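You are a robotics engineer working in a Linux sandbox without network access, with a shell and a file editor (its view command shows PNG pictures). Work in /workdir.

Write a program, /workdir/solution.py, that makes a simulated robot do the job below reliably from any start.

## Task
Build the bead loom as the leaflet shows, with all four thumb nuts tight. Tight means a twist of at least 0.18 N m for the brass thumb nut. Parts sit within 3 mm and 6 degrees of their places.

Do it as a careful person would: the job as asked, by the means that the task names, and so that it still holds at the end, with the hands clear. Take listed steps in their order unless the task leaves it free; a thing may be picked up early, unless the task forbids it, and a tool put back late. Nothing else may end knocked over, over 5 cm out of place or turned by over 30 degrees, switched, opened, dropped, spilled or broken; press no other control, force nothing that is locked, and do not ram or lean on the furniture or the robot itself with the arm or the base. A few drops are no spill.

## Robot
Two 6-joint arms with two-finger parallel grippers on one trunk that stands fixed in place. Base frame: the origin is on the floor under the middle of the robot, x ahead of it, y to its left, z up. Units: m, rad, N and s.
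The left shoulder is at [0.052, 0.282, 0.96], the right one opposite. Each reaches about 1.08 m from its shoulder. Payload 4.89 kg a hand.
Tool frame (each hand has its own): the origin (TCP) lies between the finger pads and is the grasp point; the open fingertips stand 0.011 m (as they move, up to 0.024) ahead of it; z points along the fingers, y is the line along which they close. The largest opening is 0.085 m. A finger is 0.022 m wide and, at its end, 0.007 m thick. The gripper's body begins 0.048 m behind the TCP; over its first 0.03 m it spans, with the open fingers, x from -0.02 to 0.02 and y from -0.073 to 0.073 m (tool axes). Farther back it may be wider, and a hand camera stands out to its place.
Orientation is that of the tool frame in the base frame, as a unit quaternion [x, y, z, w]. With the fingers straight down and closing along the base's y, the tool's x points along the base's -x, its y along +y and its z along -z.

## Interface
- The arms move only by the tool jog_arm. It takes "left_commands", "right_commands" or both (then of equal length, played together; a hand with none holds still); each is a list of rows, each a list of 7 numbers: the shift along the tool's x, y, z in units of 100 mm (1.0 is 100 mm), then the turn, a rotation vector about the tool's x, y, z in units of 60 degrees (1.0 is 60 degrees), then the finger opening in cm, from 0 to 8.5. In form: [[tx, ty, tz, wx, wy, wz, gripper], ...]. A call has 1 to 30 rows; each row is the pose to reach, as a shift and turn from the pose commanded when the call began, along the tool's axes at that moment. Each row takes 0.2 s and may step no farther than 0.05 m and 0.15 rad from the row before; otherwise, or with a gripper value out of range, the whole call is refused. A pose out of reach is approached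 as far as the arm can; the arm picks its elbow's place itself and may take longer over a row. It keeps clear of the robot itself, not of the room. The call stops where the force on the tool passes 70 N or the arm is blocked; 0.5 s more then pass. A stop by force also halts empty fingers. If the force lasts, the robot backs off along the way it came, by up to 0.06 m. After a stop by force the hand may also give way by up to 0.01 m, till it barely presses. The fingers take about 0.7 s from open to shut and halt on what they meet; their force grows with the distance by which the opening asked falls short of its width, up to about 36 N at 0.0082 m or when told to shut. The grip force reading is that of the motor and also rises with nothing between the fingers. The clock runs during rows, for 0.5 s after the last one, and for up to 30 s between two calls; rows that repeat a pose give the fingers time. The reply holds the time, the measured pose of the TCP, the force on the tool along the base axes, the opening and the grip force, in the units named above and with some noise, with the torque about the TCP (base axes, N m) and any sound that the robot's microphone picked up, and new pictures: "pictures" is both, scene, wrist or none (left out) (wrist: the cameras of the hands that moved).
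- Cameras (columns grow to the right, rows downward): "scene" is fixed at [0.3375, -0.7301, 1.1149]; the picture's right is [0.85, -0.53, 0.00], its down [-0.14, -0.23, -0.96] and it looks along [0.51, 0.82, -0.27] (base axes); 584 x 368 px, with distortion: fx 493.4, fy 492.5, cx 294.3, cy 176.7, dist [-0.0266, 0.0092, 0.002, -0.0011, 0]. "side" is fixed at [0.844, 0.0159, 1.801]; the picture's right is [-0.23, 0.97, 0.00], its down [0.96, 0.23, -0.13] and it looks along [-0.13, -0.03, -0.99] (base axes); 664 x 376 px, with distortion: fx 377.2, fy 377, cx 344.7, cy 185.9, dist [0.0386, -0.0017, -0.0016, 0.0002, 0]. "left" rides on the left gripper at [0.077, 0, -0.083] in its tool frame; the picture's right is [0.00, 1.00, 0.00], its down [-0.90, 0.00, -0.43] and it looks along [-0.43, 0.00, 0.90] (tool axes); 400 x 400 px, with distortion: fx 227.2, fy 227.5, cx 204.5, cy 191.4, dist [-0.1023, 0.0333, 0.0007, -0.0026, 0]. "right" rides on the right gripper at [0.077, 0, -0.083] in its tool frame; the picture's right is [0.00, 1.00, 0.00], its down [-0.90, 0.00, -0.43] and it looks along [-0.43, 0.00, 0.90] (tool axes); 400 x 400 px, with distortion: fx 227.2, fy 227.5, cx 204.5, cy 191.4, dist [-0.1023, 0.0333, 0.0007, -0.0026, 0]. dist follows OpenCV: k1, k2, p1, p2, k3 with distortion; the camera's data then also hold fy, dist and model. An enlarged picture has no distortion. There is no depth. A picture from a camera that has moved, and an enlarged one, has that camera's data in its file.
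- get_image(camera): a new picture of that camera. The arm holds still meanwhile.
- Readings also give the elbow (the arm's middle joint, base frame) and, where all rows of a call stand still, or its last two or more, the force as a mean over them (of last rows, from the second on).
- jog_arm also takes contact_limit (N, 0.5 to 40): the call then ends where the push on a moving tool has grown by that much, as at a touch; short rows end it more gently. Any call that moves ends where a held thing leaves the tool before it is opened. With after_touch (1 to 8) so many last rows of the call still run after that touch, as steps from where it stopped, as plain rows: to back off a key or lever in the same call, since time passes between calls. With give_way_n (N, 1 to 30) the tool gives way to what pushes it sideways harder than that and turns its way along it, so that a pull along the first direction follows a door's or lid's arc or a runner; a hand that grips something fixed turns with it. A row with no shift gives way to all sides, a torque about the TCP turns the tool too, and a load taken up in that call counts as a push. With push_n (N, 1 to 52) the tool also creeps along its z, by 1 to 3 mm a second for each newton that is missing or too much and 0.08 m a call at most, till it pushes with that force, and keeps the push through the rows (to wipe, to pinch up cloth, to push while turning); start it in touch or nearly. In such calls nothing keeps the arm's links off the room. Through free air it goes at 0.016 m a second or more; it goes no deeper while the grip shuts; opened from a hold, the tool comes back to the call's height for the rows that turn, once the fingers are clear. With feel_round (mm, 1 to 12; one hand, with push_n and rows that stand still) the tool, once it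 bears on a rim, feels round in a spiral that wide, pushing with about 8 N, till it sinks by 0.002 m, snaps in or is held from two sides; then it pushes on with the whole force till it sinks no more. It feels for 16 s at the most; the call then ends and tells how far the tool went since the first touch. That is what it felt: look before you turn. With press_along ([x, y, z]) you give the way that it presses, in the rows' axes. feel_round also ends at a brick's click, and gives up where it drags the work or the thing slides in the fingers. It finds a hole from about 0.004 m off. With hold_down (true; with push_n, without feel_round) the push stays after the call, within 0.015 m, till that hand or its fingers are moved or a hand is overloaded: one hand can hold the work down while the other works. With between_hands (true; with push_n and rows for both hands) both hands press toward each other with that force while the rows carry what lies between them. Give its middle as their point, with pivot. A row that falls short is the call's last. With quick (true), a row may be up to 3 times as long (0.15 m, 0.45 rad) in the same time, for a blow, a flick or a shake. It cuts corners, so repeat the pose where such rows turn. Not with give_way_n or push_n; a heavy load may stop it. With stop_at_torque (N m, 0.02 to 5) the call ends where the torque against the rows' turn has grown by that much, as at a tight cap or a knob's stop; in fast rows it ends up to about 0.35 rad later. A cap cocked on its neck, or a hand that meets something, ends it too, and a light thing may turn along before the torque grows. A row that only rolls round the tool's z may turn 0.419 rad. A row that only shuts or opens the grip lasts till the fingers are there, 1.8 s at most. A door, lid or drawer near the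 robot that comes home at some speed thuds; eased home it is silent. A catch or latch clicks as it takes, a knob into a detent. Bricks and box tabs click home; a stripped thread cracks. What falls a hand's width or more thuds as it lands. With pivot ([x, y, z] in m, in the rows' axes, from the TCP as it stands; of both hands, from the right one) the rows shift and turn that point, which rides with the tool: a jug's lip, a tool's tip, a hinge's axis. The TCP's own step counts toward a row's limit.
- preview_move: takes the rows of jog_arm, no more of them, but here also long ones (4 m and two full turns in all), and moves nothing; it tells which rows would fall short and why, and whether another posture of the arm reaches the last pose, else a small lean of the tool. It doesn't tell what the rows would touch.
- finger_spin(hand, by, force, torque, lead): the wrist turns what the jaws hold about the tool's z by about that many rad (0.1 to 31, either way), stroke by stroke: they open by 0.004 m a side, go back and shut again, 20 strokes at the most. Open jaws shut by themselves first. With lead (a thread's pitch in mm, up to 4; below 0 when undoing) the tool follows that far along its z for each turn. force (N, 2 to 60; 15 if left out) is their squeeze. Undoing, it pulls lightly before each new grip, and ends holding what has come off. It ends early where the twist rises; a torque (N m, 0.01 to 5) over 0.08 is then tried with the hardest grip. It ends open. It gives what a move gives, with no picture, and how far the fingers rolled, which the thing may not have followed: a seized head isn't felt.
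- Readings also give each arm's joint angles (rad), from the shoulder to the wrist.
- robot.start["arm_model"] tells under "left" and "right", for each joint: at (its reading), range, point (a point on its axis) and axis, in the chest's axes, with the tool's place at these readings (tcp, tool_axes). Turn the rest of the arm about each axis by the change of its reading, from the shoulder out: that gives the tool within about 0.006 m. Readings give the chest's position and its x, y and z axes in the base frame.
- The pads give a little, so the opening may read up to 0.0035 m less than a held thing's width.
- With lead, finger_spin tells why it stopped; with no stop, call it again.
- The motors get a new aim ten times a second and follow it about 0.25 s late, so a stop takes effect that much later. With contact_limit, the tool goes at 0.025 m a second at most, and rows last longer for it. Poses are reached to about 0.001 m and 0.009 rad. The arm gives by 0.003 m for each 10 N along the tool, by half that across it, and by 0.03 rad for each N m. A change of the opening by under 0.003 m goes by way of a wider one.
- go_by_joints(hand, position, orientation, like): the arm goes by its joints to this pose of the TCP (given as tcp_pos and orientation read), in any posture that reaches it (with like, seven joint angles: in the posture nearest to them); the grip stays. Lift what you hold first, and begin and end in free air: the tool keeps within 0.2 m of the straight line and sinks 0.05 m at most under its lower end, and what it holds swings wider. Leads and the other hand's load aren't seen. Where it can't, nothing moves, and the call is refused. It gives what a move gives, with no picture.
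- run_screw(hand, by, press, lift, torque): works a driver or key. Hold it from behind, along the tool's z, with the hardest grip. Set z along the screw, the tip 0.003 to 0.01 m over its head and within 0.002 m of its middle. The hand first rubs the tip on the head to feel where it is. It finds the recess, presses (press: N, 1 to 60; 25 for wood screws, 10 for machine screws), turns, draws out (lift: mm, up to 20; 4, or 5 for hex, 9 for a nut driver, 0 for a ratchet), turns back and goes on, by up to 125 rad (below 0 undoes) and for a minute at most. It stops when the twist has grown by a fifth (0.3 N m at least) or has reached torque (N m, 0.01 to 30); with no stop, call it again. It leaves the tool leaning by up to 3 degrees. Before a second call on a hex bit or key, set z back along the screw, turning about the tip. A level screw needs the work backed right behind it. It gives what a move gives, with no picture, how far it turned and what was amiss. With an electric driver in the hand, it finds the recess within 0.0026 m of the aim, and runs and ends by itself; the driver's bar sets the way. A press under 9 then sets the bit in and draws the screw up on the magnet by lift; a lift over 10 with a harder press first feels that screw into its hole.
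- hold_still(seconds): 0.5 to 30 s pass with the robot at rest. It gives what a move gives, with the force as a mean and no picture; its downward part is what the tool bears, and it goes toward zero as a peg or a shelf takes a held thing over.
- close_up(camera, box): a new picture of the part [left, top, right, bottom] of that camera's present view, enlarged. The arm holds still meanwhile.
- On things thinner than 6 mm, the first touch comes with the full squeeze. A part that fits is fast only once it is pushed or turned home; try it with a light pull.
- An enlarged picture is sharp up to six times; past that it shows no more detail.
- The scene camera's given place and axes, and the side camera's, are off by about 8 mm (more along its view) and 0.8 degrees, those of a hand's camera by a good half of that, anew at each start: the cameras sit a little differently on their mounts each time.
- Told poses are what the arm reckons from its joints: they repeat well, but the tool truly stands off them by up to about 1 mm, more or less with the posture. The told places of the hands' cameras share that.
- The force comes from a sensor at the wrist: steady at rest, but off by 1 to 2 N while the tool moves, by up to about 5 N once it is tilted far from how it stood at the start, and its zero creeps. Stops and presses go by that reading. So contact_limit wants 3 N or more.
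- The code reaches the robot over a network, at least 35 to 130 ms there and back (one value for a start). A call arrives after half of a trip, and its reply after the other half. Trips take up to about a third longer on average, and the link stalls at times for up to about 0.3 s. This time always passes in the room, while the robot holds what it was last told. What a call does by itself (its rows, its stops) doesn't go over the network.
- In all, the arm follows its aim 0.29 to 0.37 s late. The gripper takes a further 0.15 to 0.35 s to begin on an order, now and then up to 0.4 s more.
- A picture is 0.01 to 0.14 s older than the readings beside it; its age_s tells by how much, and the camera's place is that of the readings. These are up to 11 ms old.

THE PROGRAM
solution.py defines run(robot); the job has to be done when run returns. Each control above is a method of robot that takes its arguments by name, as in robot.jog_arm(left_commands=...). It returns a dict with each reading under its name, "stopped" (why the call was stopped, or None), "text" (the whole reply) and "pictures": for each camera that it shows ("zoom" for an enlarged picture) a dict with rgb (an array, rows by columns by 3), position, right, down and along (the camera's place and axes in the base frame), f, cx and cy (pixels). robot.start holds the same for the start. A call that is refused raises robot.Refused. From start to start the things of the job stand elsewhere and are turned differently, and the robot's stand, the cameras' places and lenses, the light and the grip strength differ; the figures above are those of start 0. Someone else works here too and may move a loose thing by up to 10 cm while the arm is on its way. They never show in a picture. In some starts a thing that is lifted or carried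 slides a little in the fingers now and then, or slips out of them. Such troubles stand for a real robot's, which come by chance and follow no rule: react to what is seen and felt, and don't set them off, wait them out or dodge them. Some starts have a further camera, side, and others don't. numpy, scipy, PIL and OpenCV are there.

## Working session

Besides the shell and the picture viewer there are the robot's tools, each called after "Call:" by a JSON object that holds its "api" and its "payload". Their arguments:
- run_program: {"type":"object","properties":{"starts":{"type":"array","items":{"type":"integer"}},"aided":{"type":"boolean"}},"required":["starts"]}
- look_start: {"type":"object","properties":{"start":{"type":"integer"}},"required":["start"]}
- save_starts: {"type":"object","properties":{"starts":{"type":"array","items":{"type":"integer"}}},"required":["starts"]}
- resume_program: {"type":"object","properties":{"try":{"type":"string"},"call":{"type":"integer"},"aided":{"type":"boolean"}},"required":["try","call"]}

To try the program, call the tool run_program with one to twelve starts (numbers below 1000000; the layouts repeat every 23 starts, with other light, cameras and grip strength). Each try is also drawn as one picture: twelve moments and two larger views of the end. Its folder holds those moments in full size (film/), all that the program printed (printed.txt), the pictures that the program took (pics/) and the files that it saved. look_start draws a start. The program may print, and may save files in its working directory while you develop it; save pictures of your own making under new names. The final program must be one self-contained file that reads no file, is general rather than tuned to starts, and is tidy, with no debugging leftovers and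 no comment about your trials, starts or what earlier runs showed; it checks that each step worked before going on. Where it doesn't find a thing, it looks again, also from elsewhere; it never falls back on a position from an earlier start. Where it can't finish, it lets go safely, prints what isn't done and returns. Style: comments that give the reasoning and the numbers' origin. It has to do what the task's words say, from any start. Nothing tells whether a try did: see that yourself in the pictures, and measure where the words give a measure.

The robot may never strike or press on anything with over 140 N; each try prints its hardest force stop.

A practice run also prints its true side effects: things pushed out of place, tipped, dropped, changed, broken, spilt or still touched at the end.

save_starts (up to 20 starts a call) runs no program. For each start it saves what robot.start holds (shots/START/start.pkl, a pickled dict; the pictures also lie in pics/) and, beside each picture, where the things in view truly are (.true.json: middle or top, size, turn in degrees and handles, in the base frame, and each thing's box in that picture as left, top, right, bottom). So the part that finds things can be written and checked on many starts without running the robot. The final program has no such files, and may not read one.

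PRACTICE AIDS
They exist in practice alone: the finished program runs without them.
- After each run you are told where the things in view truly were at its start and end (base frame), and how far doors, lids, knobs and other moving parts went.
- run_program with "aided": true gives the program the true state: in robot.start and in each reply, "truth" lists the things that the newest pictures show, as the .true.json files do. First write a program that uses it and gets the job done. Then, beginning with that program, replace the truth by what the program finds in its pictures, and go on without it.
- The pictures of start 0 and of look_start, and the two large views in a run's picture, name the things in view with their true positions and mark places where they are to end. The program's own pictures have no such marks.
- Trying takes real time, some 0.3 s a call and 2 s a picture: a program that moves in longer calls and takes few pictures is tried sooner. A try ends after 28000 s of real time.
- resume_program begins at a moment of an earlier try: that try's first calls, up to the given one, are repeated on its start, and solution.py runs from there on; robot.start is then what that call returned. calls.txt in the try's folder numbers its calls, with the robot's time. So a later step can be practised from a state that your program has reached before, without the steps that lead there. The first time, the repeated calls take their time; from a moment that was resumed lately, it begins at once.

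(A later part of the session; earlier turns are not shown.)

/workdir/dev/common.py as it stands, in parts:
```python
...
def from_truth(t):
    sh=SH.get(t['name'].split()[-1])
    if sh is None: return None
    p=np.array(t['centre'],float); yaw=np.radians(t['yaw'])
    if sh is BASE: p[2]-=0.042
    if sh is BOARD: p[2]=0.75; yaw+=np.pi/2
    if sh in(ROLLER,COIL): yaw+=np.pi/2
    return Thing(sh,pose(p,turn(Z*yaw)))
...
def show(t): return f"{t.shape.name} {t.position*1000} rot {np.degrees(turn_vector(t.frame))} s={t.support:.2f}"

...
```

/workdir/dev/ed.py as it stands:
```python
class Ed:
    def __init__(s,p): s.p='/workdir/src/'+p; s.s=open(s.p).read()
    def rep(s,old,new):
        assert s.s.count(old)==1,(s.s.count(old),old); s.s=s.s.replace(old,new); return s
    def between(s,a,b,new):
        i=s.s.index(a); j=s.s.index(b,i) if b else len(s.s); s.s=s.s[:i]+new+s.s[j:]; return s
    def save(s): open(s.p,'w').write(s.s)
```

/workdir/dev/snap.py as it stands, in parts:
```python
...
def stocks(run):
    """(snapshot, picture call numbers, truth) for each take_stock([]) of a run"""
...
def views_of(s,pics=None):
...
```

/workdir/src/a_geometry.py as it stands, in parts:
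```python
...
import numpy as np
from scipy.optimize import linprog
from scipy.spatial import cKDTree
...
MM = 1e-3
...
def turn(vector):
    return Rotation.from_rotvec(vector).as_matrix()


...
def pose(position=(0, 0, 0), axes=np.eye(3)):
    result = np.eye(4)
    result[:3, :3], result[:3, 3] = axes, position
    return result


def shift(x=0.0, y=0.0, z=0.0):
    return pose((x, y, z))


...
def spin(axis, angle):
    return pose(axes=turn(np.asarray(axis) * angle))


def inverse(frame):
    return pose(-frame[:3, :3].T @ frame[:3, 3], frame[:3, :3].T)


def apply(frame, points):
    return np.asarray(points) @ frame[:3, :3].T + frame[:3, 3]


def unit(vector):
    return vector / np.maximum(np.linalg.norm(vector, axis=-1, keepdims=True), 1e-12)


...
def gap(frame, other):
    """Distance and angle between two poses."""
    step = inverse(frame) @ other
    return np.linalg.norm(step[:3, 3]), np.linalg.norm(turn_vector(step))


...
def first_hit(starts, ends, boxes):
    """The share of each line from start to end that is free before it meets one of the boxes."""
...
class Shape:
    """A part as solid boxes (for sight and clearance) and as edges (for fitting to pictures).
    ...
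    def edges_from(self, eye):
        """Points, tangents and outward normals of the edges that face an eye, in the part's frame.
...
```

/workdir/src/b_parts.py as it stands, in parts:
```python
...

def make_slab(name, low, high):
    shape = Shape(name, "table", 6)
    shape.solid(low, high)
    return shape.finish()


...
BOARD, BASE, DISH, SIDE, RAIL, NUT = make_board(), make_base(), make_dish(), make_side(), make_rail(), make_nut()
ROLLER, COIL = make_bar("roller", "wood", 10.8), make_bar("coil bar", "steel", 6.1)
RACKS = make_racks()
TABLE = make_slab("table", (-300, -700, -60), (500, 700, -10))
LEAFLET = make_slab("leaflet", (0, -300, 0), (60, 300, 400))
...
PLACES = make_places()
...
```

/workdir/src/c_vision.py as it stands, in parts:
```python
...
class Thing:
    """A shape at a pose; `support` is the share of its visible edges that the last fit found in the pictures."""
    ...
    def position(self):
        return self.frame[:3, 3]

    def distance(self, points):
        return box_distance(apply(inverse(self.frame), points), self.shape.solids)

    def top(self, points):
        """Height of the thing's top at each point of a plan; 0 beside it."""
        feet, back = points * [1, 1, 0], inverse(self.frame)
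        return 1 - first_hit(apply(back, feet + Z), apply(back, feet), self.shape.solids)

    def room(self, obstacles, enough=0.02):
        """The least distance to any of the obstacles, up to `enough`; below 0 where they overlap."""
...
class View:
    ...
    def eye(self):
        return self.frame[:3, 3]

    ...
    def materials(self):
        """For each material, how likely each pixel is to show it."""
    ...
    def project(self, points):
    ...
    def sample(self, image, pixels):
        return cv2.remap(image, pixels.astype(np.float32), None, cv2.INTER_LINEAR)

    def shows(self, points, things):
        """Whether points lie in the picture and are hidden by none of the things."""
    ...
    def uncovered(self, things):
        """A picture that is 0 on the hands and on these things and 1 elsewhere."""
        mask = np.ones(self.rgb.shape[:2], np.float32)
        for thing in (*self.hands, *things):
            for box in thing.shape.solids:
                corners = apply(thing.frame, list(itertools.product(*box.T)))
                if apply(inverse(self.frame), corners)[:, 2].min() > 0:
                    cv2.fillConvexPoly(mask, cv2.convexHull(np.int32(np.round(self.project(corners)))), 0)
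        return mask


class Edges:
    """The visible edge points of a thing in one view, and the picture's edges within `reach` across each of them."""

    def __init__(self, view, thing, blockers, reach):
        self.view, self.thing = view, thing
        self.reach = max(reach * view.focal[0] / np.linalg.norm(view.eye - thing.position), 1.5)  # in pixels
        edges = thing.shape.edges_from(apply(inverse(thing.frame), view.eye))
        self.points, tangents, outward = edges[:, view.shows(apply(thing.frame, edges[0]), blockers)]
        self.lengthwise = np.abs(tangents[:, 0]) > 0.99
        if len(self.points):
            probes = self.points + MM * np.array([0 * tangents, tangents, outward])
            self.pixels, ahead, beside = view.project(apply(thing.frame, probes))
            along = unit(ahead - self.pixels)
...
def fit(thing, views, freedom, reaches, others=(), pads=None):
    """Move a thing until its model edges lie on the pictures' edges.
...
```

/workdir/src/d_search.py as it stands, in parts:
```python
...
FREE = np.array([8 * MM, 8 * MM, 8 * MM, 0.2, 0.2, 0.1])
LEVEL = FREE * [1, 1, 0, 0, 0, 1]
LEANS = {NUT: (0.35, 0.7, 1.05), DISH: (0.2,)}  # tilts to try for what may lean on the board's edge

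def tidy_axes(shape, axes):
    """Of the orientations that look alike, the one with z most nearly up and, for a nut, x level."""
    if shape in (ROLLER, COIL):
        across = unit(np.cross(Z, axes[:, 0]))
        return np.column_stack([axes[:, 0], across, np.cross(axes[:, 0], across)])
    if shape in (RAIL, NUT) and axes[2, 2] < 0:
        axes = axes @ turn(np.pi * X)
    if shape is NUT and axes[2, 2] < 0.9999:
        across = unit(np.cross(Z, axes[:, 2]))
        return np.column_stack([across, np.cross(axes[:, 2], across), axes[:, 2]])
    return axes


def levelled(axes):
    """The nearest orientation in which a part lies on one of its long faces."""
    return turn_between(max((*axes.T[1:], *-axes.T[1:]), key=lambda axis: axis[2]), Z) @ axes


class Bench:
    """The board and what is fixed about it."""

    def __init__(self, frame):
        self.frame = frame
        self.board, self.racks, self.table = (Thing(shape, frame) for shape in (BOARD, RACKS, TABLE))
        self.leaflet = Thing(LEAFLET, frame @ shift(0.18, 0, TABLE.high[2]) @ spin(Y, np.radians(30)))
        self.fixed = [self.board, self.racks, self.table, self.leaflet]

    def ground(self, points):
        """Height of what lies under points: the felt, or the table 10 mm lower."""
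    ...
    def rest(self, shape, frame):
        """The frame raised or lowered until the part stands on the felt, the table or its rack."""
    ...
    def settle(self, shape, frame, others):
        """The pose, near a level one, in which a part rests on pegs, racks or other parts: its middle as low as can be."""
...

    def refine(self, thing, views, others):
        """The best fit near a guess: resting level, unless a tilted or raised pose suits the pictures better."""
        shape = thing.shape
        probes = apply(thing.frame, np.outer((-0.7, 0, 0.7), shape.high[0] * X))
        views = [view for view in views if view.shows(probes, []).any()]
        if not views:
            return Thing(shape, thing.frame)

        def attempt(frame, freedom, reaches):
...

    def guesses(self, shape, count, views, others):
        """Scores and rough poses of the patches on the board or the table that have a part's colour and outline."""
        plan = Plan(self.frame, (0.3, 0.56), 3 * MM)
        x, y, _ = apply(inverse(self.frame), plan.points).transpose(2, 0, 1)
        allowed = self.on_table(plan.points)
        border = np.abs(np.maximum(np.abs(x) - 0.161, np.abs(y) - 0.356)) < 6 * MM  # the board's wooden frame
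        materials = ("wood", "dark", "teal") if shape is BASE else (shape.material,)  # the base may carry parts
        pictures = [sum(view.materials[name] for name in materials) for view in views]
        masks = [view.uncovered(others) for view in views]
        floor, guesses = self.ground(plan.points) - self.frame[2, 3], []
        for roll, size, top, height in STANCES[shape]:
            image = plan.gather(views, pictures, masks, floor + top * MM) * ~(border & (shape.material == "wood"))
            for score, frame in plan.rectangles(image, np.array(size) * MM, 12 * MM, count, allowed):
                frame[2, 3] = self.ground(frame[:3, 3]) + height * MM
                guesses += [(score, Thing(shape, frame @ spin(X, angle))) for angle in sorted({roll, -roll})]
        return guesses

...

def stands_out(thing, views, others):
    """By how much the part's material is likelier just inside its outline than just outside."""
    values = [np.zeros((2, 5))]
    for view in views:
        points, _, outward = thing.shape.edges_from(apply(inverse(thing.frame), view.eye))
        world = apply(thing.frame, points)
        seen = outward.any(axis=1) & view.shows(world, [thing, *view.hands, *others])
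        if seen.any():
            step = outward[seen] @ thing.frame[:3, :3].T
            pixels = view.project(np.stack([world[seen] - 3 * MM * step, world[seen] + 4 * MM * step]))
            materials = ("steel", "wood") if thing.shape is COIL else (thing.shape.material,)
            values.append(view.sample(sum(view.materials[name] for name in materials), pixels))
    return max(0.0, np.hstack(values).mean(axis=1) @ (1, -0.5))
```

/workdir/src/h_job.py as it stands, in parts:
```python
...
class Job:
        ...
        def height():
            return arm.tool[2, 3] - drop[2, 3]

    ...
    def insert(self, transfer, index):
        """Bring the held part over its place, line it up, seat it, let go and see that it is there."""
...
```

View /workdir/dev/v.png

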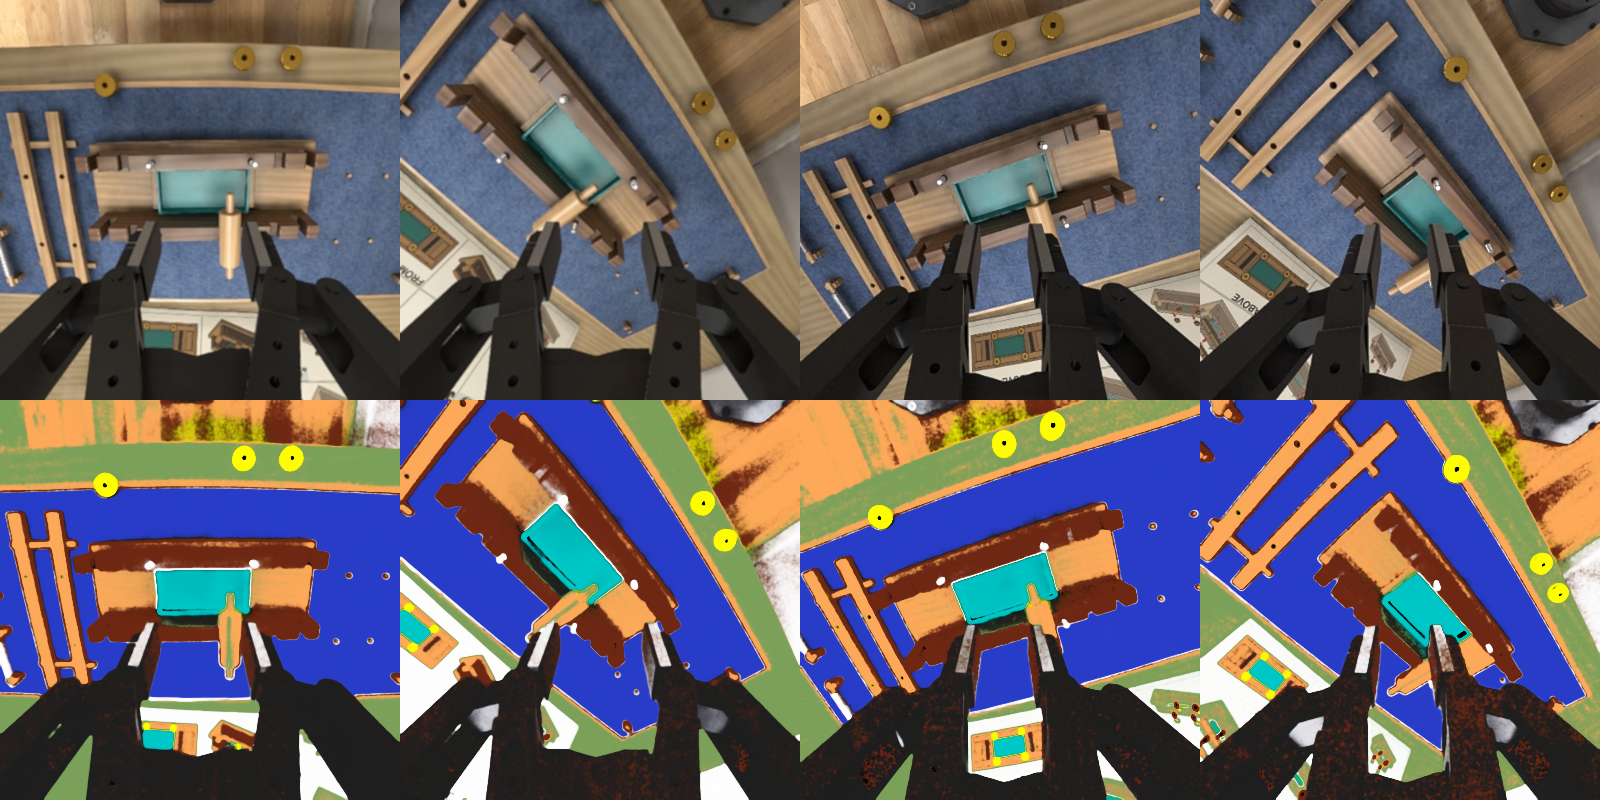

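```bash
cd /workdir/dev; cat > mosaic.py <<'E'
import cv2,numpy as np
def mosaic(ims,path='/workdir/dev/v.png',cols=4,size=400):
    ims=[cv2.resize(im,(size,size),interpolation=cv2.INTER_AREA) for im in ims]
    while len(ims)%cols: ims.append(0*ims[0])
    cv2.imwrite(path,np.vstack([np.hstack(ims[i:i+cols]) for i in range(0,len(ims),cols)])[...,::-1])
E
cp -r ../src /workdir/dev/src_018; python3 - <<'E'
from ed import Ed
e=Ed('a_geometry.py')
e.rep("from scipy.optimize import linprog","from scipy.ndimage import map_coordinates\nfrom scipy.optimize import linprog")
e.save()
e=Ed('b_parts.py')
e.rep('''def make_slab(name, low, high):
    shape = Shape(name, "table", 6)''','''def make_slab(name, low, high, material=None):
    shape = Shape(name, material, 6)''')
e.rep('TABLE = make_slab("table", (-300, -700, -60), (500, 700, -10))','TABLE = make_slab("table", (-210, -575, -60), (500, 575, -10), "table")')
e.save()
e=Ed('c_vision.py')
e.rep('''    def top(self, points):
        """Height of the thing's top at each point of a plan; 0 beside it."""
        feet, back = points * [1, 1, 0], inverse(self.frame)
        return 1 - first_hit(apply(back, feet + Z), apply(back, feet), self.shape.solids)
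''','''    def hit(self, starts, ends):
        back = inverse(self.frame)
        return first_hit(apply(back, starts), apply(back, ends), self.shape.solids)

    def top(self, points):
        """Height of the thing's top at each point of a plan; 0 beside it."""
        feet = points * [1, 1, 0]
        return 1 - self.hit(feet + Z, feet)
''')
e.rep('''        return mask

''','''        return mask

    def surprise(self, material, things):
        """For each pixel, how far away the nearest of the things is (0 for none), and by how much
        a material is likelier there than that thing's own."""
        columns, rows = np.meshgrid(*(np.arange(0.5, size, 2) for size in self.size))
        flat = (np.stack([columns, rows], axis=-1).reshape(-1, 1, 2) - self.centre) / self.focal
        rays = unit(np.insert(cv2.undistortPoints(flat, np.eye(3), self.dist)[:, 0], 2, 1, axis=1))
        depths = np.array([thing.hit(self.eye[None], apply(self.frame, rays)) for thing in things])
        depths = depths.reshape(-1, *rows.shape).repeat(2, axis=1).repeat(2, axis=2)
        sought, depth = self.materials[material], np.float32(depths.min(axis=0))
        expected = np.choose(depths.argmin(axis=0), [self.materials.get(t.shape.material, sought) for t in things])
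        return depth * (depth < 1) * self.uncovered([]), sought - expected

''')
e.save()
e=Ed('d_search.py')
e.rep('''

def stands_out(''','''
    def evidence(self, shape, views, others):
        """A grid of 4 mm over the table, from -1 to 1: how far the pictures agree that a part fills each cell."""
        corner, counts = self.frame @ shift(-0.22, -0.56, -0.012), (108, 281, 42)
        cells = apply(corner, CELL * np.moveaxis(np.indices(counts), 0, -1).reshape(counts[0], -1, 3))
        total, count = 0, 1
        for view in views:
            pixels = view.project(cells)
            depth, gain = (view.sample(image, pixels) for image in view.surprise(shape.material, self.fixed + others))
            total, count = total + gain * (np.linalg.norm(cells - view.eye, axis=-1) < depth), count + (depth > 0)
        return corner, (total / count).reshape(counts)

    def rummage(self, shape, views, others):
        """A part in any pose, as after a fall onto the loom or other parts; None if the pictures show none.

        Many random poses climb the evidence, and the best few, each way up, are fitted to the edges.
        """
        corner, grid = self.evidence(shape, views, others)
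        rng, climbers = np.random.default_rng(0), 500
        points, _, first, second = shape.rows.transpose(1, 0, 2)
        probes = rng.permutation(np.vstack([points - MM * (first + second), shape.rods[:, 0]]))[:80] / CELL
        sway = 1 / np.hypot(shape.high[[1, 0, 0]], shape.high[[2, 2, 1]])  # turns that move its ends alike

        def score(middles, turns):
            cells = middles[:, None] + probes @ turns.as_matrix().transpose(0, 2, 1)
            return map_coordinates(grid, np.moveaxis(cells, -1, 0), order=1).mean(axis=1)

        seeds = rng.choice(np.argsort(-grid, axis=None)[:1500], climbers)
        middles = np.column_stack(np.unravel_index(seeds, grid.shape)).astype(float)
        turns = Rotation.from_euler("xyz", rng.uniform(-1, 1, (climbers, 3)) * [np.pi, 0.6, np.pi])
        scores = score(middles, turns)
        for size in np.geomspace(0.3 * shape.high[0] + 4 * MM, 0.5 * MM, 300):
            steps = rng.normal(0, size, (climbers, 6)) * (rng.random((climbers, 6)) < 0.4)
            moved = middles + turns.apply(steps[:, :3]) / CELL
            turned = turns * Rotation.from_rotvec(steps[:, 3:] * sway)
            better = (gained := score(moved, turned)) > scores
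            middles[better], turns[better], scores[better] = moved[better], turned[better], gained[better]
        rated, tried = [], []
        for best in np.argsort(-scores):
            frame = corner @ pose(middles[best] * CELL, turns[best].as_matrix())
            skin = apply(frame, shape.skin)
            if scores[best] < max(0.1, 0.6 * scores.max()) or len(tried) == 5:
                break
            if all(other.distance(skin).max() > 6 * MM for other in tried):
                tried.append(Thing(shape, frame))
                for flip in (0,) if shape in (ROLLER, COIL) else (0, np.pi):
                    thing = Thing(shape, frame @ spin(X, flip))
                    fit(thing, views, FREE, (6, 3, 2, 1, 0.8), [self.board, *others])
                    rated.append((thing.support * np.sqrt(scores[best]), thing, scores[best]))
        self.rated = rated
        rating, thing, _ = max(rated, key=lambda pair: pair[0], default=(0, None, 0))
        return Thing(shape, pose(thing.position, tidy_axes(shape, thing.frame[:3, :3])), thing.support) if rating > 0.2 else None


def stands_out(''')
e.rep('LEANS = {','CELL = 4 * MM\nLEANS = {')
e.save()
E
cat > t2.py <<'E'
from snap import *
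S=stocks('019_start8')[-1]
V=views_of(S,S['pics'][:10]); b=Bench(S['bench'])
parts=[Thing(BASE,S['base'])]+[Thing(PLACES[i].shape,S['base']@PLACES[i].frame) for i in S['filled']]
T=[from_truth(t) for t in S['truth']]; T=[t for t in T if t and t.shape not in(BOARD,BASE,DISH,SIDE)]
for miss in T:
    t0=time.time(); r=b.rummage(miss.shape,V,parts+[t for t in T if t is not miss])
    print(show(miss),'->',r and show(r),'%.1fs'%(time.time()-t0))
    for a,t,s in b.rated: print('     %.2f %.2f'%(a,s),show(t),'d %.1f'%(np.linalg.norm(t.position-miss.position)*1000))
for sh in (NUT,ROLLER,COIL,RAIL,SIDE,DISH):
    r=b.rummage(sh,V,parts+T); print('none',sh.name,r and show(r),[('%.2f %.2f'%(a,s)) for a,t,s in b.rated])
E
python3 t2.py
```

```text
rail [ 810. -115.  762.] rot [0. 0. 0.] s=0.00 -> rail [ 810.37 -113.67  760.92] rot [71.05 -0.13  0.12] s=0.50 7.2s
     0.33 0.64 rail [ 815.73 -114.55  762.14] rot [-118.28   -0.11   -0.12] s=0.41 d 5.7
     0.32 0.64 rail [ 815.68 -114.56  762.14] rot [61.7  -0.11  0.1 ] s=0.40 d 5.7
     0.40 0.63 rail [ 810.36 -113.67  760.91] rot [71.07 -0.13  0.12] s=0.50 d 1.8
     0.40 0.63 rail [ 810.37 -113.67  760.92] rot [-108.95   -0.13   -0.14] s=0.50 d 1.7
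     0.26 0.62 rail [ 816.29 -119.45  758.67] rot [80.9  -0.09  0.13] s=0.33 d 8.4
     0.27 0.62 rail [ 816.28 -119.45  758.67] rot [-99.1   -0.14  -0.09] s=0.34 d 8.4
     0.32 0.62 rail [ 782.08 -119.5   758.41] rot [   0.25  116.34 -137.05] s=0.41 d 28.5
     0.32 0.62 rail [ 782.08 -119.5   758.4 ] rot [ -0.38 137.09 116.38] s=0.41 d 28.5
     0.20 0.61 rail [ 830.22 -115.17  763.53] rot [   0.08   80.12 -161.12] s=0.26 d 20.3
     0.20 0.61 rail [ 830.12 -115.17  763.53] rot [ -0.1  161.13  80.12] s=0.26 d 20.2
roller [813.  96. 828.] rot [0. 0. 2.] s=0.00 -> roller [813.95  95.98 827.41] rot [-0.02  1.42  1.26] s=0.55 5.5s
     0.32 0.34 roller [813.95  95.98 827.41] rot [170.44   2.05  -1.95] s=0.55 d 1.1
     0.22 0.26 roller [814.44  94.93 831.89] rot [-70.25  11.97  16.49] s=0.44 d 4.3
     0.24 0.26 roller [804.51 114.22 799.82] rot [  75.15 -118.73   52.85] s=0.47 d 34.6
     0.18 0.26 roller [813.63  94.88 832.13] rot [  -6.49  -67.54 -159.69] s=0.35 d 4.3
     0.16 0.26 roller [801.53 109.01 805.12] rot [ 86.7  -96.64 107.71] s=0.31 d 28.7
coil bar [ 885. -231.  766.] rot [0. 0. 0.] s=0.00 -> coil bar [ 902.39 -235.62  757.27] rot [ 22.49  -2.1  167.89] s=0.58 5.2s
     0.31 0.32 coil bar [ 903.16 -236.03  758.24] rot [-153.09   18.74   15.  ] s=0.55 d 20.4
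     0.31 0.29 coil bar [ 902.39 -235.62  757.27] rot [ -28.68 -110.91 -136.83] s=0.58 d 20.0
     0.30 0.28 coil bar [ 901.26 -236.99  755.79] rot [-73.17  25.63   1.06] s=0.57 d 20.1
     0.24 0.27 coil bar [ 915.99 -235.13  757.63] rot [ 25.54  96.7  149.55] s=0.45 d 32.4
     0.19 0.26 coil bar [ 920.25 -232.69  762.08] rot [  -6.12 -157.25   56.34] s=0.38 d 35.5
rail [ 810. -165.  762.] rot [0. 0. 0.] s=0.00 -> rail [ 809.52 -164.64  762.4 ] rot [  -0.     89.16 -156.26] s=0.48 6.1s
     0.34 0.66 rail [ 810.46 -163.36  760.84] rot [-107.58   -0.12   -0.02] s=0.42 d 2.1
     0.34 0.66 rail [ 810.46 -163.36  760.84] rot [72.41 -0.02  0.11] s=0.42 d 2.1
     0.39 0.65 rail [ 809.52 -164.64  762.4 ] rot [   0.15 -156.34  -89.21] s=0.48 d 0.7
     0.39 0.65 rail [ 809.52 -164.64  762.4 ] rot [  -0.     89.14 -156.27] s=0.48 d 0.7
     0.14 0.65 rail [ 823.36 -163.34  760.86] rot [-107.59   -0.13   -0.03] s=0.17 d 13.5
     0.15 0.65 rail [ 823.29 -163.34  760.86] rot [72.42 -0.03  0.12] s=0.18 d 13.4
     0.18 0.63 rail [ 775.79 -164.66  762.32] rot [ -0.13 156.01  89.76] s=0.22 d 34.2
     0.18 0.63 rail [ 775.79 -164.66  762.32] rot [   0.01   89.73 -155.94] s=0.22 d 34.2
     0.19 0.61 rail [ 816.45 -163.36  760.86] rot [-107.67   -0.11   -0.01] s=0.24 d 6.8
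     0.19 0.61 rail [ 816.47 -163.36  760.86] rot [72.34 -0.01  0.1 ] s=0.25 d 6.8
roller [750. 386. 766.] rot [0. 0. 0.] s=0.00 -> roller [749.61 385.47 766.62] rot [ 0.    0.11 -0.47] s=0.76 5.2s
     0.48 0.50 roller [750.14 385.45 766.19] rot [  -0.14 -137.25  115.17] s=0.67 d 0.6
     0.51 0.46 roller [749.61 385.47 766.62] rot [-148.07    0.65   -0.03] s=0.76 d 0.9
     0.15 0.44 roller [746.32 375.17 784.59] rot [  63.01 -105.91  120.38] s=0.23 d 21.8
     0.21 0.43 roller [745.39 375.93 783.47] rot [ -37.72  -38.14 -142.26] s=0.32 d 20.7
     0.19 0.43 roller [745.23 377.94 780.05] rot [  24.09 -146.08   -0.39] s=0.29 d 16.9
coil bar [ 750. -231.  766.] rot [0. 0. 0.] s=0.00 -> coil bar [ 769.33 -234.55  758.54] rot [ 1.12 15.83 -8.08] s=0.50 5.3s
     0.28 0.32 coil bar [ 769.33 -234.55  758.54] rot [119.49   1.21 -21.47] s=0.50 d 21.0
     0.17 0.31 coil bar [ 727.67 -234.61  759.85] rot [-22.12 153.95  77.95] s=0.31 d 23.4
     0.27 0.30 coil bar [ 726.49 -237.92  754.11] rot [-11.13 142.37 -47.94] s=0.49 d 27.2
     0.22 0.29 coil bar [ 725.99 -233.9   760.09] rot [-162.21  -20.87  -27.7 ] s=0.40 d 24.9
     0.22 0.29 coil bar [ 789.04 -236.06  757.77] rot [106.64  -1.08 -22.77] s=0.41 d 40.2
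nut [652. -47. 757.] rot [  0.   0. -71.] s=0.00 -> nut [651.63 -45.62 757.72] rot [ 39.36 -17.82 -46.47] s=0.53 5.6s
     0.44 0.76 nut [652.17 -46.8  758.07] rot [ 27.61 -45.15 -52.75] s=0.51 d 1.1
     0.39 0.76 nut [649.49 -47.11 759.98] rot [-120.89   65.32  -41.6 ] s=0.45 d 3.9
     0.42 0.76 nut [652.48 -47.   758.1 ] rot [  7.25 -45.92  -4.77] s=0.48 d 1.2
     0.37 0.76 nut [649.52 -47.04 759.89] rot [-146.85   18.33  -61.67] s=0.42 d 3.8
     0.37 0.76 nut [651.84 -47.   759.11] rot [-109.03  -56.54   53.57] s=0.42 d 2.1
     0.37 0.76 nut [655.78 -48.48 760.43] rot [72.41 67.23 65.23] s=0.43 d 5.3
     0.43 0.75 nut [653.42 -47.15 757.42] rot [-37.73 -45.22  47.94] s=0.50 d 1.5
     0.36 0.75 nut [649.89 -46.89 759.84] rot [116.99  64.07  51.59] s=0.42 d 3.5
     0.46 0.75 nut [651.63 -45.62 757.72] rot [ 33.3  -25.93 -20.65] s=0.53 d 1.6
     0.40 0.75 nut [649.45 -47.   760.81] rot [-148.22   42.77  -39.16] s=0.46 d 4.6
nut [ 661. -269.  757.] rot [ 0.  0. 72.] s=0.00 -> nut [ 660.53 -268.8   757.25] rot [ 36.65 -10.2  -29.97] s=0.60 5.4s
     0.49 0.68 nut [ 660.53 -268.8   757.25] rot [ 24.16 -29.75  38.17] s=0.60 d 0.6
     0.42 0.68 nut [ 659.16 -270.4   761.13] rot [-145.67  -57.96  -41.5 ] s=0.50 d 4.7
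     0.49 0.68 nut [ 660.44 -268.74  757.33] rot [ 40.02  10.12 -88.04] s=0.59 d 0.7
     0.42 0.68 nut [ 659.1  -270.64  759.95] rot [-98.99 106.74   8.92] s=0.51 d 3.9
     0.41 0.68 nut [ 659.95 -268.42  761.64] rot [-31.38  92.64  61.2 ] s=0.49 d 4.8
     0.37 0.68 nut [ 659.26 -269.47  759.11] rot [  70.84   33.01 -128.83] s=0.44 d 2.8
     0.36 0.68 nut [ 659.62 -271.88  760.72] rot [-69.39 123.63  44.46] s=0.44 d 4.9
     0.41 0.68 nut [ 659.76 -266.67  761.31] rot [ 76.15  62.56 -75.59] s=0.50 d 5.1
     0.39 0.67 nut [ 660.08 -268.22  761.65] rot [-90.61  15.14 -32.65] s=0.47 d 4.8
     0.42 0.67 nut [ 661.26 -266.08  760.46] rot [ 64.91 -48.4    2.05] s=0.52 d 4.5
nut [621. 115. 747.] rot [  -0.   -0. -111.] s=0.00 -> nut [619.37 114.8  747.52] rot [ 37.81  60.92 103.54] s=0.48 5.7s
     0.36 0.74 nut [620.58 114.42 748.7 ] rot [-55.14 -29.99 -95.74] s=0.42 d 1.8
     0.38 0.74 nut [620.91 116.31 749.55] rot [  77.59 -105.57   28.72] s=0.44 d 2.9
     0.39 0.74 nut [619.51 116.49 751.68] rot [145.16  46.56  18.38] s=0.46 d 5.1
     0.38 0.74 nut [621.68 114.79 750.41] rot [-22.27 -12.64  37.22] s=0.45 d 3.5
     0.37 0.74 nut [623.96 116.96 752.26] rot [ 84.86 -55.95   0.99] s=0.44 d 6.3
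     0.37 0.74 nut [621.56 115.43 751.08] rot [-65.61  -1.2  -49.96] s=0.43 d 4.1
     0.41 0.74 nut [619.37 114.8  747.52] rot [-70.15   9.53 -99.64] s=0.48 d 1.7
     0.34 0.74 nut [619.12 115.25 747.03] rot [ 57.01 -92.88 -11.26] s=0.40 d 1.9
     0.39 0.74 nut [620.33 117.45 747.76] rot [ 77.64 -35.52  66.6 ] s=0.46 d 2.7
     0.38 0.74 nut [621.27 115.07 748.92] rot [-34.88 -44.25 -42.16] s=0.44 d 1.9
nut [619. 172. 747.] rot [  0.   0. -27.] s=0.00 -> nut [623.33 169.83 750.51] rot [ 63.95 -76.59 -76.91] s=0.46 5.5s
     0.39 0.76 nut [617.85 168.98 748.86] rot [-22.93  73.51  36.26] s=0.44 d 3.7
     0.38 0.76 nut [622.06 172.12 752.77] rot [122.91  39.23 -98.43] s=0.43 d 6.5
     0.32 0.76 nut [621.18 171.4  748.39] rot [101.8   64.8   28.37] s=0.37 d 2.7
     0.33 0.76 nut [615.17 174.61 749.01] rot [-77.69 -43.82  63.35] s=0.38 d 5.1
     0.32 0.76 nut [623.3  169.11 751.2 ] rot [-28.65 104.8  -76.75] s=0.37 d 6.7
     0.34 0.76 nut [620.71 171.9  749.87] rot [  90.09 -111.5   -83.69] s=0.39 d 3.3
     0.32 0.76 nut [620.62 171.81 750.25] rot [-97.2   88.4  -60.33] s=0.37 d 3.6
     0.40 0.76 nut [623.33 169.83 750.51] rot [ 63.88 -76.62 -76.84] s=0.46 d 6.0
     0.38 0.76 nut [616.58 169.36 749.04] rot [-91.94  20.78 -94.03] s=0.44 d 4.1
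     0.37 0.76 nut [621.15 172.48 749.61] rot [ 78.09 -99.44 -48.7 ] s=0.43 d 3.4
none nut None []
none roller None ['0.05 0.25', '0.08 0.23', '0.06 0.23', '0.05 0.22', '0.05 0.22']
none coil bar None ['0.09 0.24', '0.09 0.20', '0.13 0.19', '0.16 0.16', '0.07 0.15']
none rail rail [648.55  91.35 763.48] rot [-63.82  64.89 -71.73] s=0.43 ['0.23 0.29', '0.23 0.29']
none side None ['0.14 0.13', '0.10 0.13', '0.07 0.13', '0.12 0.13', '0.09 0.12', '0.09 0.12', '0.09 0.12', '0.13 0.12', '0.08 0.12', '0.13 0.12']
none dish None []
```

```bash
cd /workdir/dev; python3 - <<'E'
from ed import Ed
e=Ed('d_search.py')
e.rep('''    if shape in (RAIL, NUT) and axes[2, 2] < 0:
        axes = axes @ turn(np.pi * X)
    if shape is NUT and axes[2, 2] < 0.9999:
''','''    if shape is RAIL and axes[2, 2] < 0:
        return axes @ turn(np.pi * X)
    if shape is NUT and abs(axes[2, 2]) < 0.9999:
''')
e.rep('''

class Bench:''','''

def tumbles(shape, axes):
    """Orientations about 30 degrees apart that a fallen part may have, given only where its length points."""
    rolls = np.arange(12) * np.pi / 6
    if shape is NUT:
        return [turn(yaw * Z) @ turn(roll * X) for roll in rolls[:7]
                for yaw in np.linspace(0, 2 * np.pi, 1 + int(10 * np.sin(roll)), False)]
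    level = tidy_axes(ROLLER, axes)
    return [level @ turn(roll * X) for roll in rolls[:{ROLLER: 1, COIL: 1, RAIL: 6}.get(shape)]]


class Bench:''')
e.between('    def refine(self','    def guesses(','''    def refine(self, thing, views, others, fallen=False):
        """The best fit near a guess: resting level, unless a tilted or raised pose suits the pictures better.

        A part that has `fallen` is tried every way up.
        """
        shape = thing.shape
        probes = apply(thing.frame, np.outer((-0.7, 0, 0.7), shape.high[0] * X))
        views = [view for view in views if view.shows(probes, []).any()]
        if not views:
            return Thing(shape, thing.frame)

        def attempt(frame, freedom, reaches):
            trial = Thing(shape, frame)
            fit(trial, views, freedom, reaches, [self.board, *others])
            return Thing(shape, pose(trial.position, tidy_axes(shape, trial.frame[:3, :3])), trial.support)

        def rested(trial, freedom):
            """Slide it along the line of sight, which a single picture fixes least, to its resting height."""
            sight = unit(np.mean([unit(view.eye - trial.position) for view in views], axis=0))
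            rise = self.rest(shape, trial.frame)[2, 3] - trial.position[2]
            return attempt(pose(sight * rise / sight[2]) @ trial.frame, freedom, (2, 1.2, 0.8))

        def lying(position, axes):
            trial = rested(attempt(self.rest(shape, pose(position, axes)), LEVEL, (7, 2)), LEVEL)
            if trial.room([self.board]) < -1.5 * MM:
                trial.support *= 0.7  # there is no room for it to lie flat beside the board
            return trial

        best = flat = lying(thing.position, self.frame[:3, :3] if shape is NUT else levelled(thing.frame[:3, :3]))
        ground = self.ground(apply(flat.frame, shape.corners + 3 * MM * np.sign(shape.corners)))
        if np.ptp(ground) == 0 and flat.room([self.racks, *others]) > 3 * MM and not fallen:
            return flat  # it has nothing to lean on
        starts = [thing.frame, self.settle(shape, flat.frame, others)]
        for angle, way in itertools.product(LEANS.get(shape, ()) if flat.support < 0.75 else (), (X, Y, -X, -Y)):
            axes = tidy_axes(shape, turn(angle * self.frame[:3, :3] @ way) @ flat.frame[:3, :3])
            starts.append(self.rest(shape, pose(flat.position, axes)))
        if fallen:
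            starts += [pose(thing.position, axes) for axes in tumbles(shape, thing.frame[:3, :3])]
        for frame in starts:
            trial = attempt(frame, FREE, (5 if fallen else 3, 3, 2, 1, 0.8))
            level = levelled(trial.frame[:3, :3])
            if trial.position[2] - self.rest(shape, trial.frame)[2, 3] < 4 * MM:
                if gap(pose(axes=level), pose(axes=trial.frame[:3, :3]))[1] > (0.17 if shape is NUT else 0.08):
                    trial = rested(trial, FREE * [1, 1, 0.03, 1, 1, 1])
                else:
                    trial = lying(trial.position, level)
            if trial.support > max(best.support, flat.support + 0.06):
                best = trial
        return best

''')
e.between('    def rummage(self','def stands_out(','''    def rummage(self, shape, views, others):
        """A part in any pose, as after a fall onto the loom or other parts; None if the pictures show none.

        Many random poses climb the evidence, and the best few are then fitted to the edges.
        """
        corner, grid = self.evidence(shape, views, others)
        rng, climbers = np.random.default_rng(0), 500
        points, _, outward = np.hstack([shape.edges_from(eye) for eye in rng.normal(size=(12, 3))])
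        tinted = outward.any(axis=1) & (np.abs(points[:, 0]) < (30 * MM if shape is COIL else 1))  # its pins are wood
        probes = rng.permutation((points - MM * outward)[tinted])[:80] / CELL
        sway = 1 / np.hypot(shape.high[[1, 0, 0]], shape.high[[2, 2, 1]])  # turns that move its outline alike

        def score(middles, turns):
            cells = middles[:, None] + probes @ turns.as_matrix().transpose(0, 2, 1)
            return map_coordinates(grid, np.moveaxis(cells, -1, 0), order=1).mean(axis=1)

        seeds = rng.choice(np.argsort(-grid, axis=None)[:1500], climbers)
        middles = np.column_stack(np.unravel_index(seeds, grid.shape)).astype(float)
        turns = Rotation.from_euler("xyz", rng.uniform(-1, 1, (climbers, 3)) * [np.pi, 0.6, np.pi])
        scores = score(middles, turns)
        for size in np.geomspace(0.3 * shape.high[0] + 4 * MM, 0.5 * MM, 300):
            steps = rng.normal(0, size, (climbers, 6)) * (rng.random((climbers, 6)) < 0.4)
            moved = middles + turns.apply(steps[:, :3]) / CELL
            turned = turns * Rotation.from_rotvec(steps[:, 3:] * sway)
            better = (gained := score(moved, turned)) > scores
            middles[better], turns[better], scores[better] = moved[better], turned[better], gained[better]
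        guesses, rated = [], []
        for index in np.argsort(-scores)[:(scores > max(0.1, 0.7 * scores.max())).sum()]:
            guess = Thing(shape, corner @ pose(middles[index] * CELL, turns[index].as_matrix()))
            skin = apply(guess.frame, shape.skin)
            if len(guesses) < 4 and all(other.distance(skin).max() > 12 * MM for other in guesses):
                guesses.append(guess)
                thing = self.refine(guess, views, others, fallen=True)
                rated.append((thing.support * np.sqrt(scores[index]), thing, scores[index]))
        self.rated = rated
        rating, thing, _ = max(rated, key=lambda pair: pair[0], default=(0, None, 0))
        return thing if rating > 0.25 else None


''')
e.save()
E
python3 t2.py
```

```text
rail [ 810. -115.  762.] rot [0. 0. 0.] s=0.00 -> rail [ 809.84 -114.77  762.  ] rot [  -0.     -0.   -179.94] s=0.88 12.6s
     0.71 0.64 rail [ 809.84 -114.77  762.  ] rot [  -0.     -0.   -179.94] s=0.88 d 0.3
     0.27 0.53 rail [ 828.66 -112.9   762.  ] rot [   0.06 -127.25 -127.25] s=0.36 d 18.8
     0.25 0.53 rail [ 864.87 -112.84  762.  ] rot [   0.1  -127.23 -127.23] s=0.34 d 54.9
     0.29 0.53 rail [ 782.09 -112.92  762.  ] rot [-90.    -0.05   0.05] s=0.40 d 28.0
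roller [813.  96. 828.] rot [0. 0. 2.] s=0.00 -> roller [811.94  96.35 828.06] rot [   0.58    0.01 -177.78] s=0.79 6.2s
     0.48 0.36 roller [811.94  96.35 828.06] rot [   0.58    0.01 -177.78] s=0.79 d 1.1
     0.46 0.34 roller [812.03  96.32 828.02] rot [   0.85    0.02 -177.64] s=0.80 d 1.0
     0.18 0.30 roller [821.66  95.19 825.39] rot [ 0.8  14.5  -6.29] s=0.33 d 9.1
coil bar [ 885. -231.  766.] rot [0. 0. 0.] s=0.00 -> coil bar [ 886.89 -229.33  766.  ] rot [ -0.     0.   174.11] s=0.57 6.6s
     0.34 0.42 coil bar [ 883.19 -228.96  766.  ] rot [   0.      0.   -175.56] s=0.53 d 2.7
     0.36 0.39 coil bar [ 886.89 -229.33  766.  ] rot [ -0.     0.   174.11] s=0.57 d 2.5
     0.36 0.36 coil bar [ 884.05 -229.82  766.  ] rot [  -0.     -0.   -179.23] s=0.59 d 1.5
     0.31 0.33 coil bar [ 902.18 -230.81  766.  ] rot [-0.  -0.  -1.8] s=0.53 d 17.2
rail [ 810. -165.  762.] rot [0. 0. 0.] s=0.00 -> rail [ 809.86 -164.83  762.  ] rot [   0.     -0.   -179.93] s=0.81 11.9s
     0.66 0.65 rail [ 809.86 -164.83  762.  ] rot [   0.     -0.   -179.93] s=0.81 d 0.2
     0.27 0.58 rail [ 835.17 -169.46  761.65] rot [  1.36 -95.1  150.3 ] s=0.35 d 25.6
     0.14 0.55 rail [ 863.87 -165.49  762.  ] rot [  0.03 127.26 127.26] s=0.19 d 53.9
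     0.13 0.54 rail [ 839.52 -165.52  762.  ] rot [  0.06 127.25 127.25] s=0.18 d 29.5
roller [750. 386. 766.] rot [0. 0. 0.] s=0.00 -> roller [749.65 385.67 766.  ] rot [ -0.     0.   179.89] s=0.77 6.8s
     0.54 0.49 roller [749.65 385.67 766.  ] rot [ -0.     0.   179.89] s=0.77 d 0.5
     0.20 0.48 roller [762.45 385.67 766.  ] rot [ 0.   -0.    0.05] s=0.29 d 12.5
     0.21 0.46 roller [751.2  379.73 766.  ] rot [   0.      0.   -155.24] s=0.31 d 6.4
     0.21 0.46 roller [749.62 383.12 770.64] rot [ -43.76   -7.79 -154.32] s=0.31 d 5.5
coil bar [ 750. -231.  766.] rot [0. 0. 0.] s=0.00 -> coil bar [ 749.1  -230.29  766.  ] rot [-0.   -0.   -0.21] s=0.63 6.9s
     0.43 0.46 coil bar [ 749.1  -230.29  766.  ] rot [-0.   -0.   -0.21] s=0.63 d 1.1
     0.38 0.41 coil bar [ 749.21 -230.16  766.  ] rot [  -0.     -0.   -178.38] s=0.60 d 1.2
     0.37 0.37 coil bar [ 748.71 -230.3   766.  ] rot [-0.   -0.   -0.44] s=0.61 d 1.5
     0.37 0.34 coil bar [ 749.07 -230.3   766.  ] rot [-0.   -0.   -0.22] s=0.62 d 1.2
nut [652. -47. 757.] rot [  0.   0. -71.] s=0.00 -> nut [651.11 -46.79 757.  ] rot [0.   0.   5.62] s=0.84 19.2s
     0.72 0.73 nut [651.11 -46.79 757.  ] rot [0.   0.   5.62] s=0.84 d 0.9
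     0.71 0.72 nut [651.15 -46.85 757.  ] rot [  0.     0.   -10.59] s=0.83 d 0.9
     0.62 0.53 nut [651.08 -46.74 757.  ] rot [ 0.    0.   -7.61] s=0.85 d 1.0
nut [ 661. -269.  757.] rot [ 0.  0. 72.] s=0.00 -> nut [ 660.7  -268.89  757.  ] rot [ 0.    0.   -6.83] s=0.93 10.4s
     0.76 0.68 nut [ 660.7  -268.89  757.  ] rot [ 0.    0.   -6.83] s=0.93 d 0.3
     0.72 0.62 nut [ 660.64 -268.85  757.  ] rot [ 0.    0.   -4.54] s=0.91 d 0.4
nut [621. 115. 747.] rot [  -0.   -0. -111.] s=0.00 -> nut [621.51 114.83 747.  ] rot [  0.     0.   -11.17] s=0.79 14.8s
     0.68 0.74 nut [621.51 114.83 747.  ] rot [  0.     0.   -11.17] s=0.79 d 0.5
     0.66 0.73 nut [620.84 114.98 747.  ] rot [0.   0.   1.45] s=0.78 d 0.2
nut [619. 172. 747.] rot [  0.   0. -27.] s=0.00 -> nut [619.85 170.99 747.  ] rot [0.   0.   9.66] s=0.78 18.2s
     0.67 0.75 nut [619.85 170.99 747.  ] rot [0.   0.   9.66] s=0.78 d 1.3
     0.65 0.74 nut [619.86 171.05 747.  ] rot [0.  0.  2.3] s=0.75 d 1.3
     0.59 0.53 nut [619.91 171.06 747.  ] rot [ 0.    0.   -6.59] s=0.81 d 1.3
none nut None []
none roller None ['0.04 0.13', '0.04 0.11', '0.03 0.11', '0.05 0.11']
none coil bar None ['0.11 0.10']
none rail None ['0.09 0.25']
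none side None ['0.18 0.17', '0.16 0.16', '0.09 0.13', '0.04 0.12']
none dish dish [772.92  67.52 776.25] rot [ -0.29   0.3  -88.9 ] s=0.83 ['0.27 0.11']
```

```bash
cd /workdir; grep -n "def rummage" -A3 src/d_search.py | head; grep -c "" src/*.py
```

```text
231:    def rummage(self, shape, views, others):
232-        """A part in any pose, as after a fall onto the loom or other parts; None if the pictures show none.
233-
234-        Many random poses climb the evidence, and the best few are then fitted to the edges.
src/a_geometry.py:189
src/b_parts.py:198
src/c_vision.py:277
src/d_search.py:282
src/f_arm.py:177
src/g_plan.py:254
src/h_job.py:494
```

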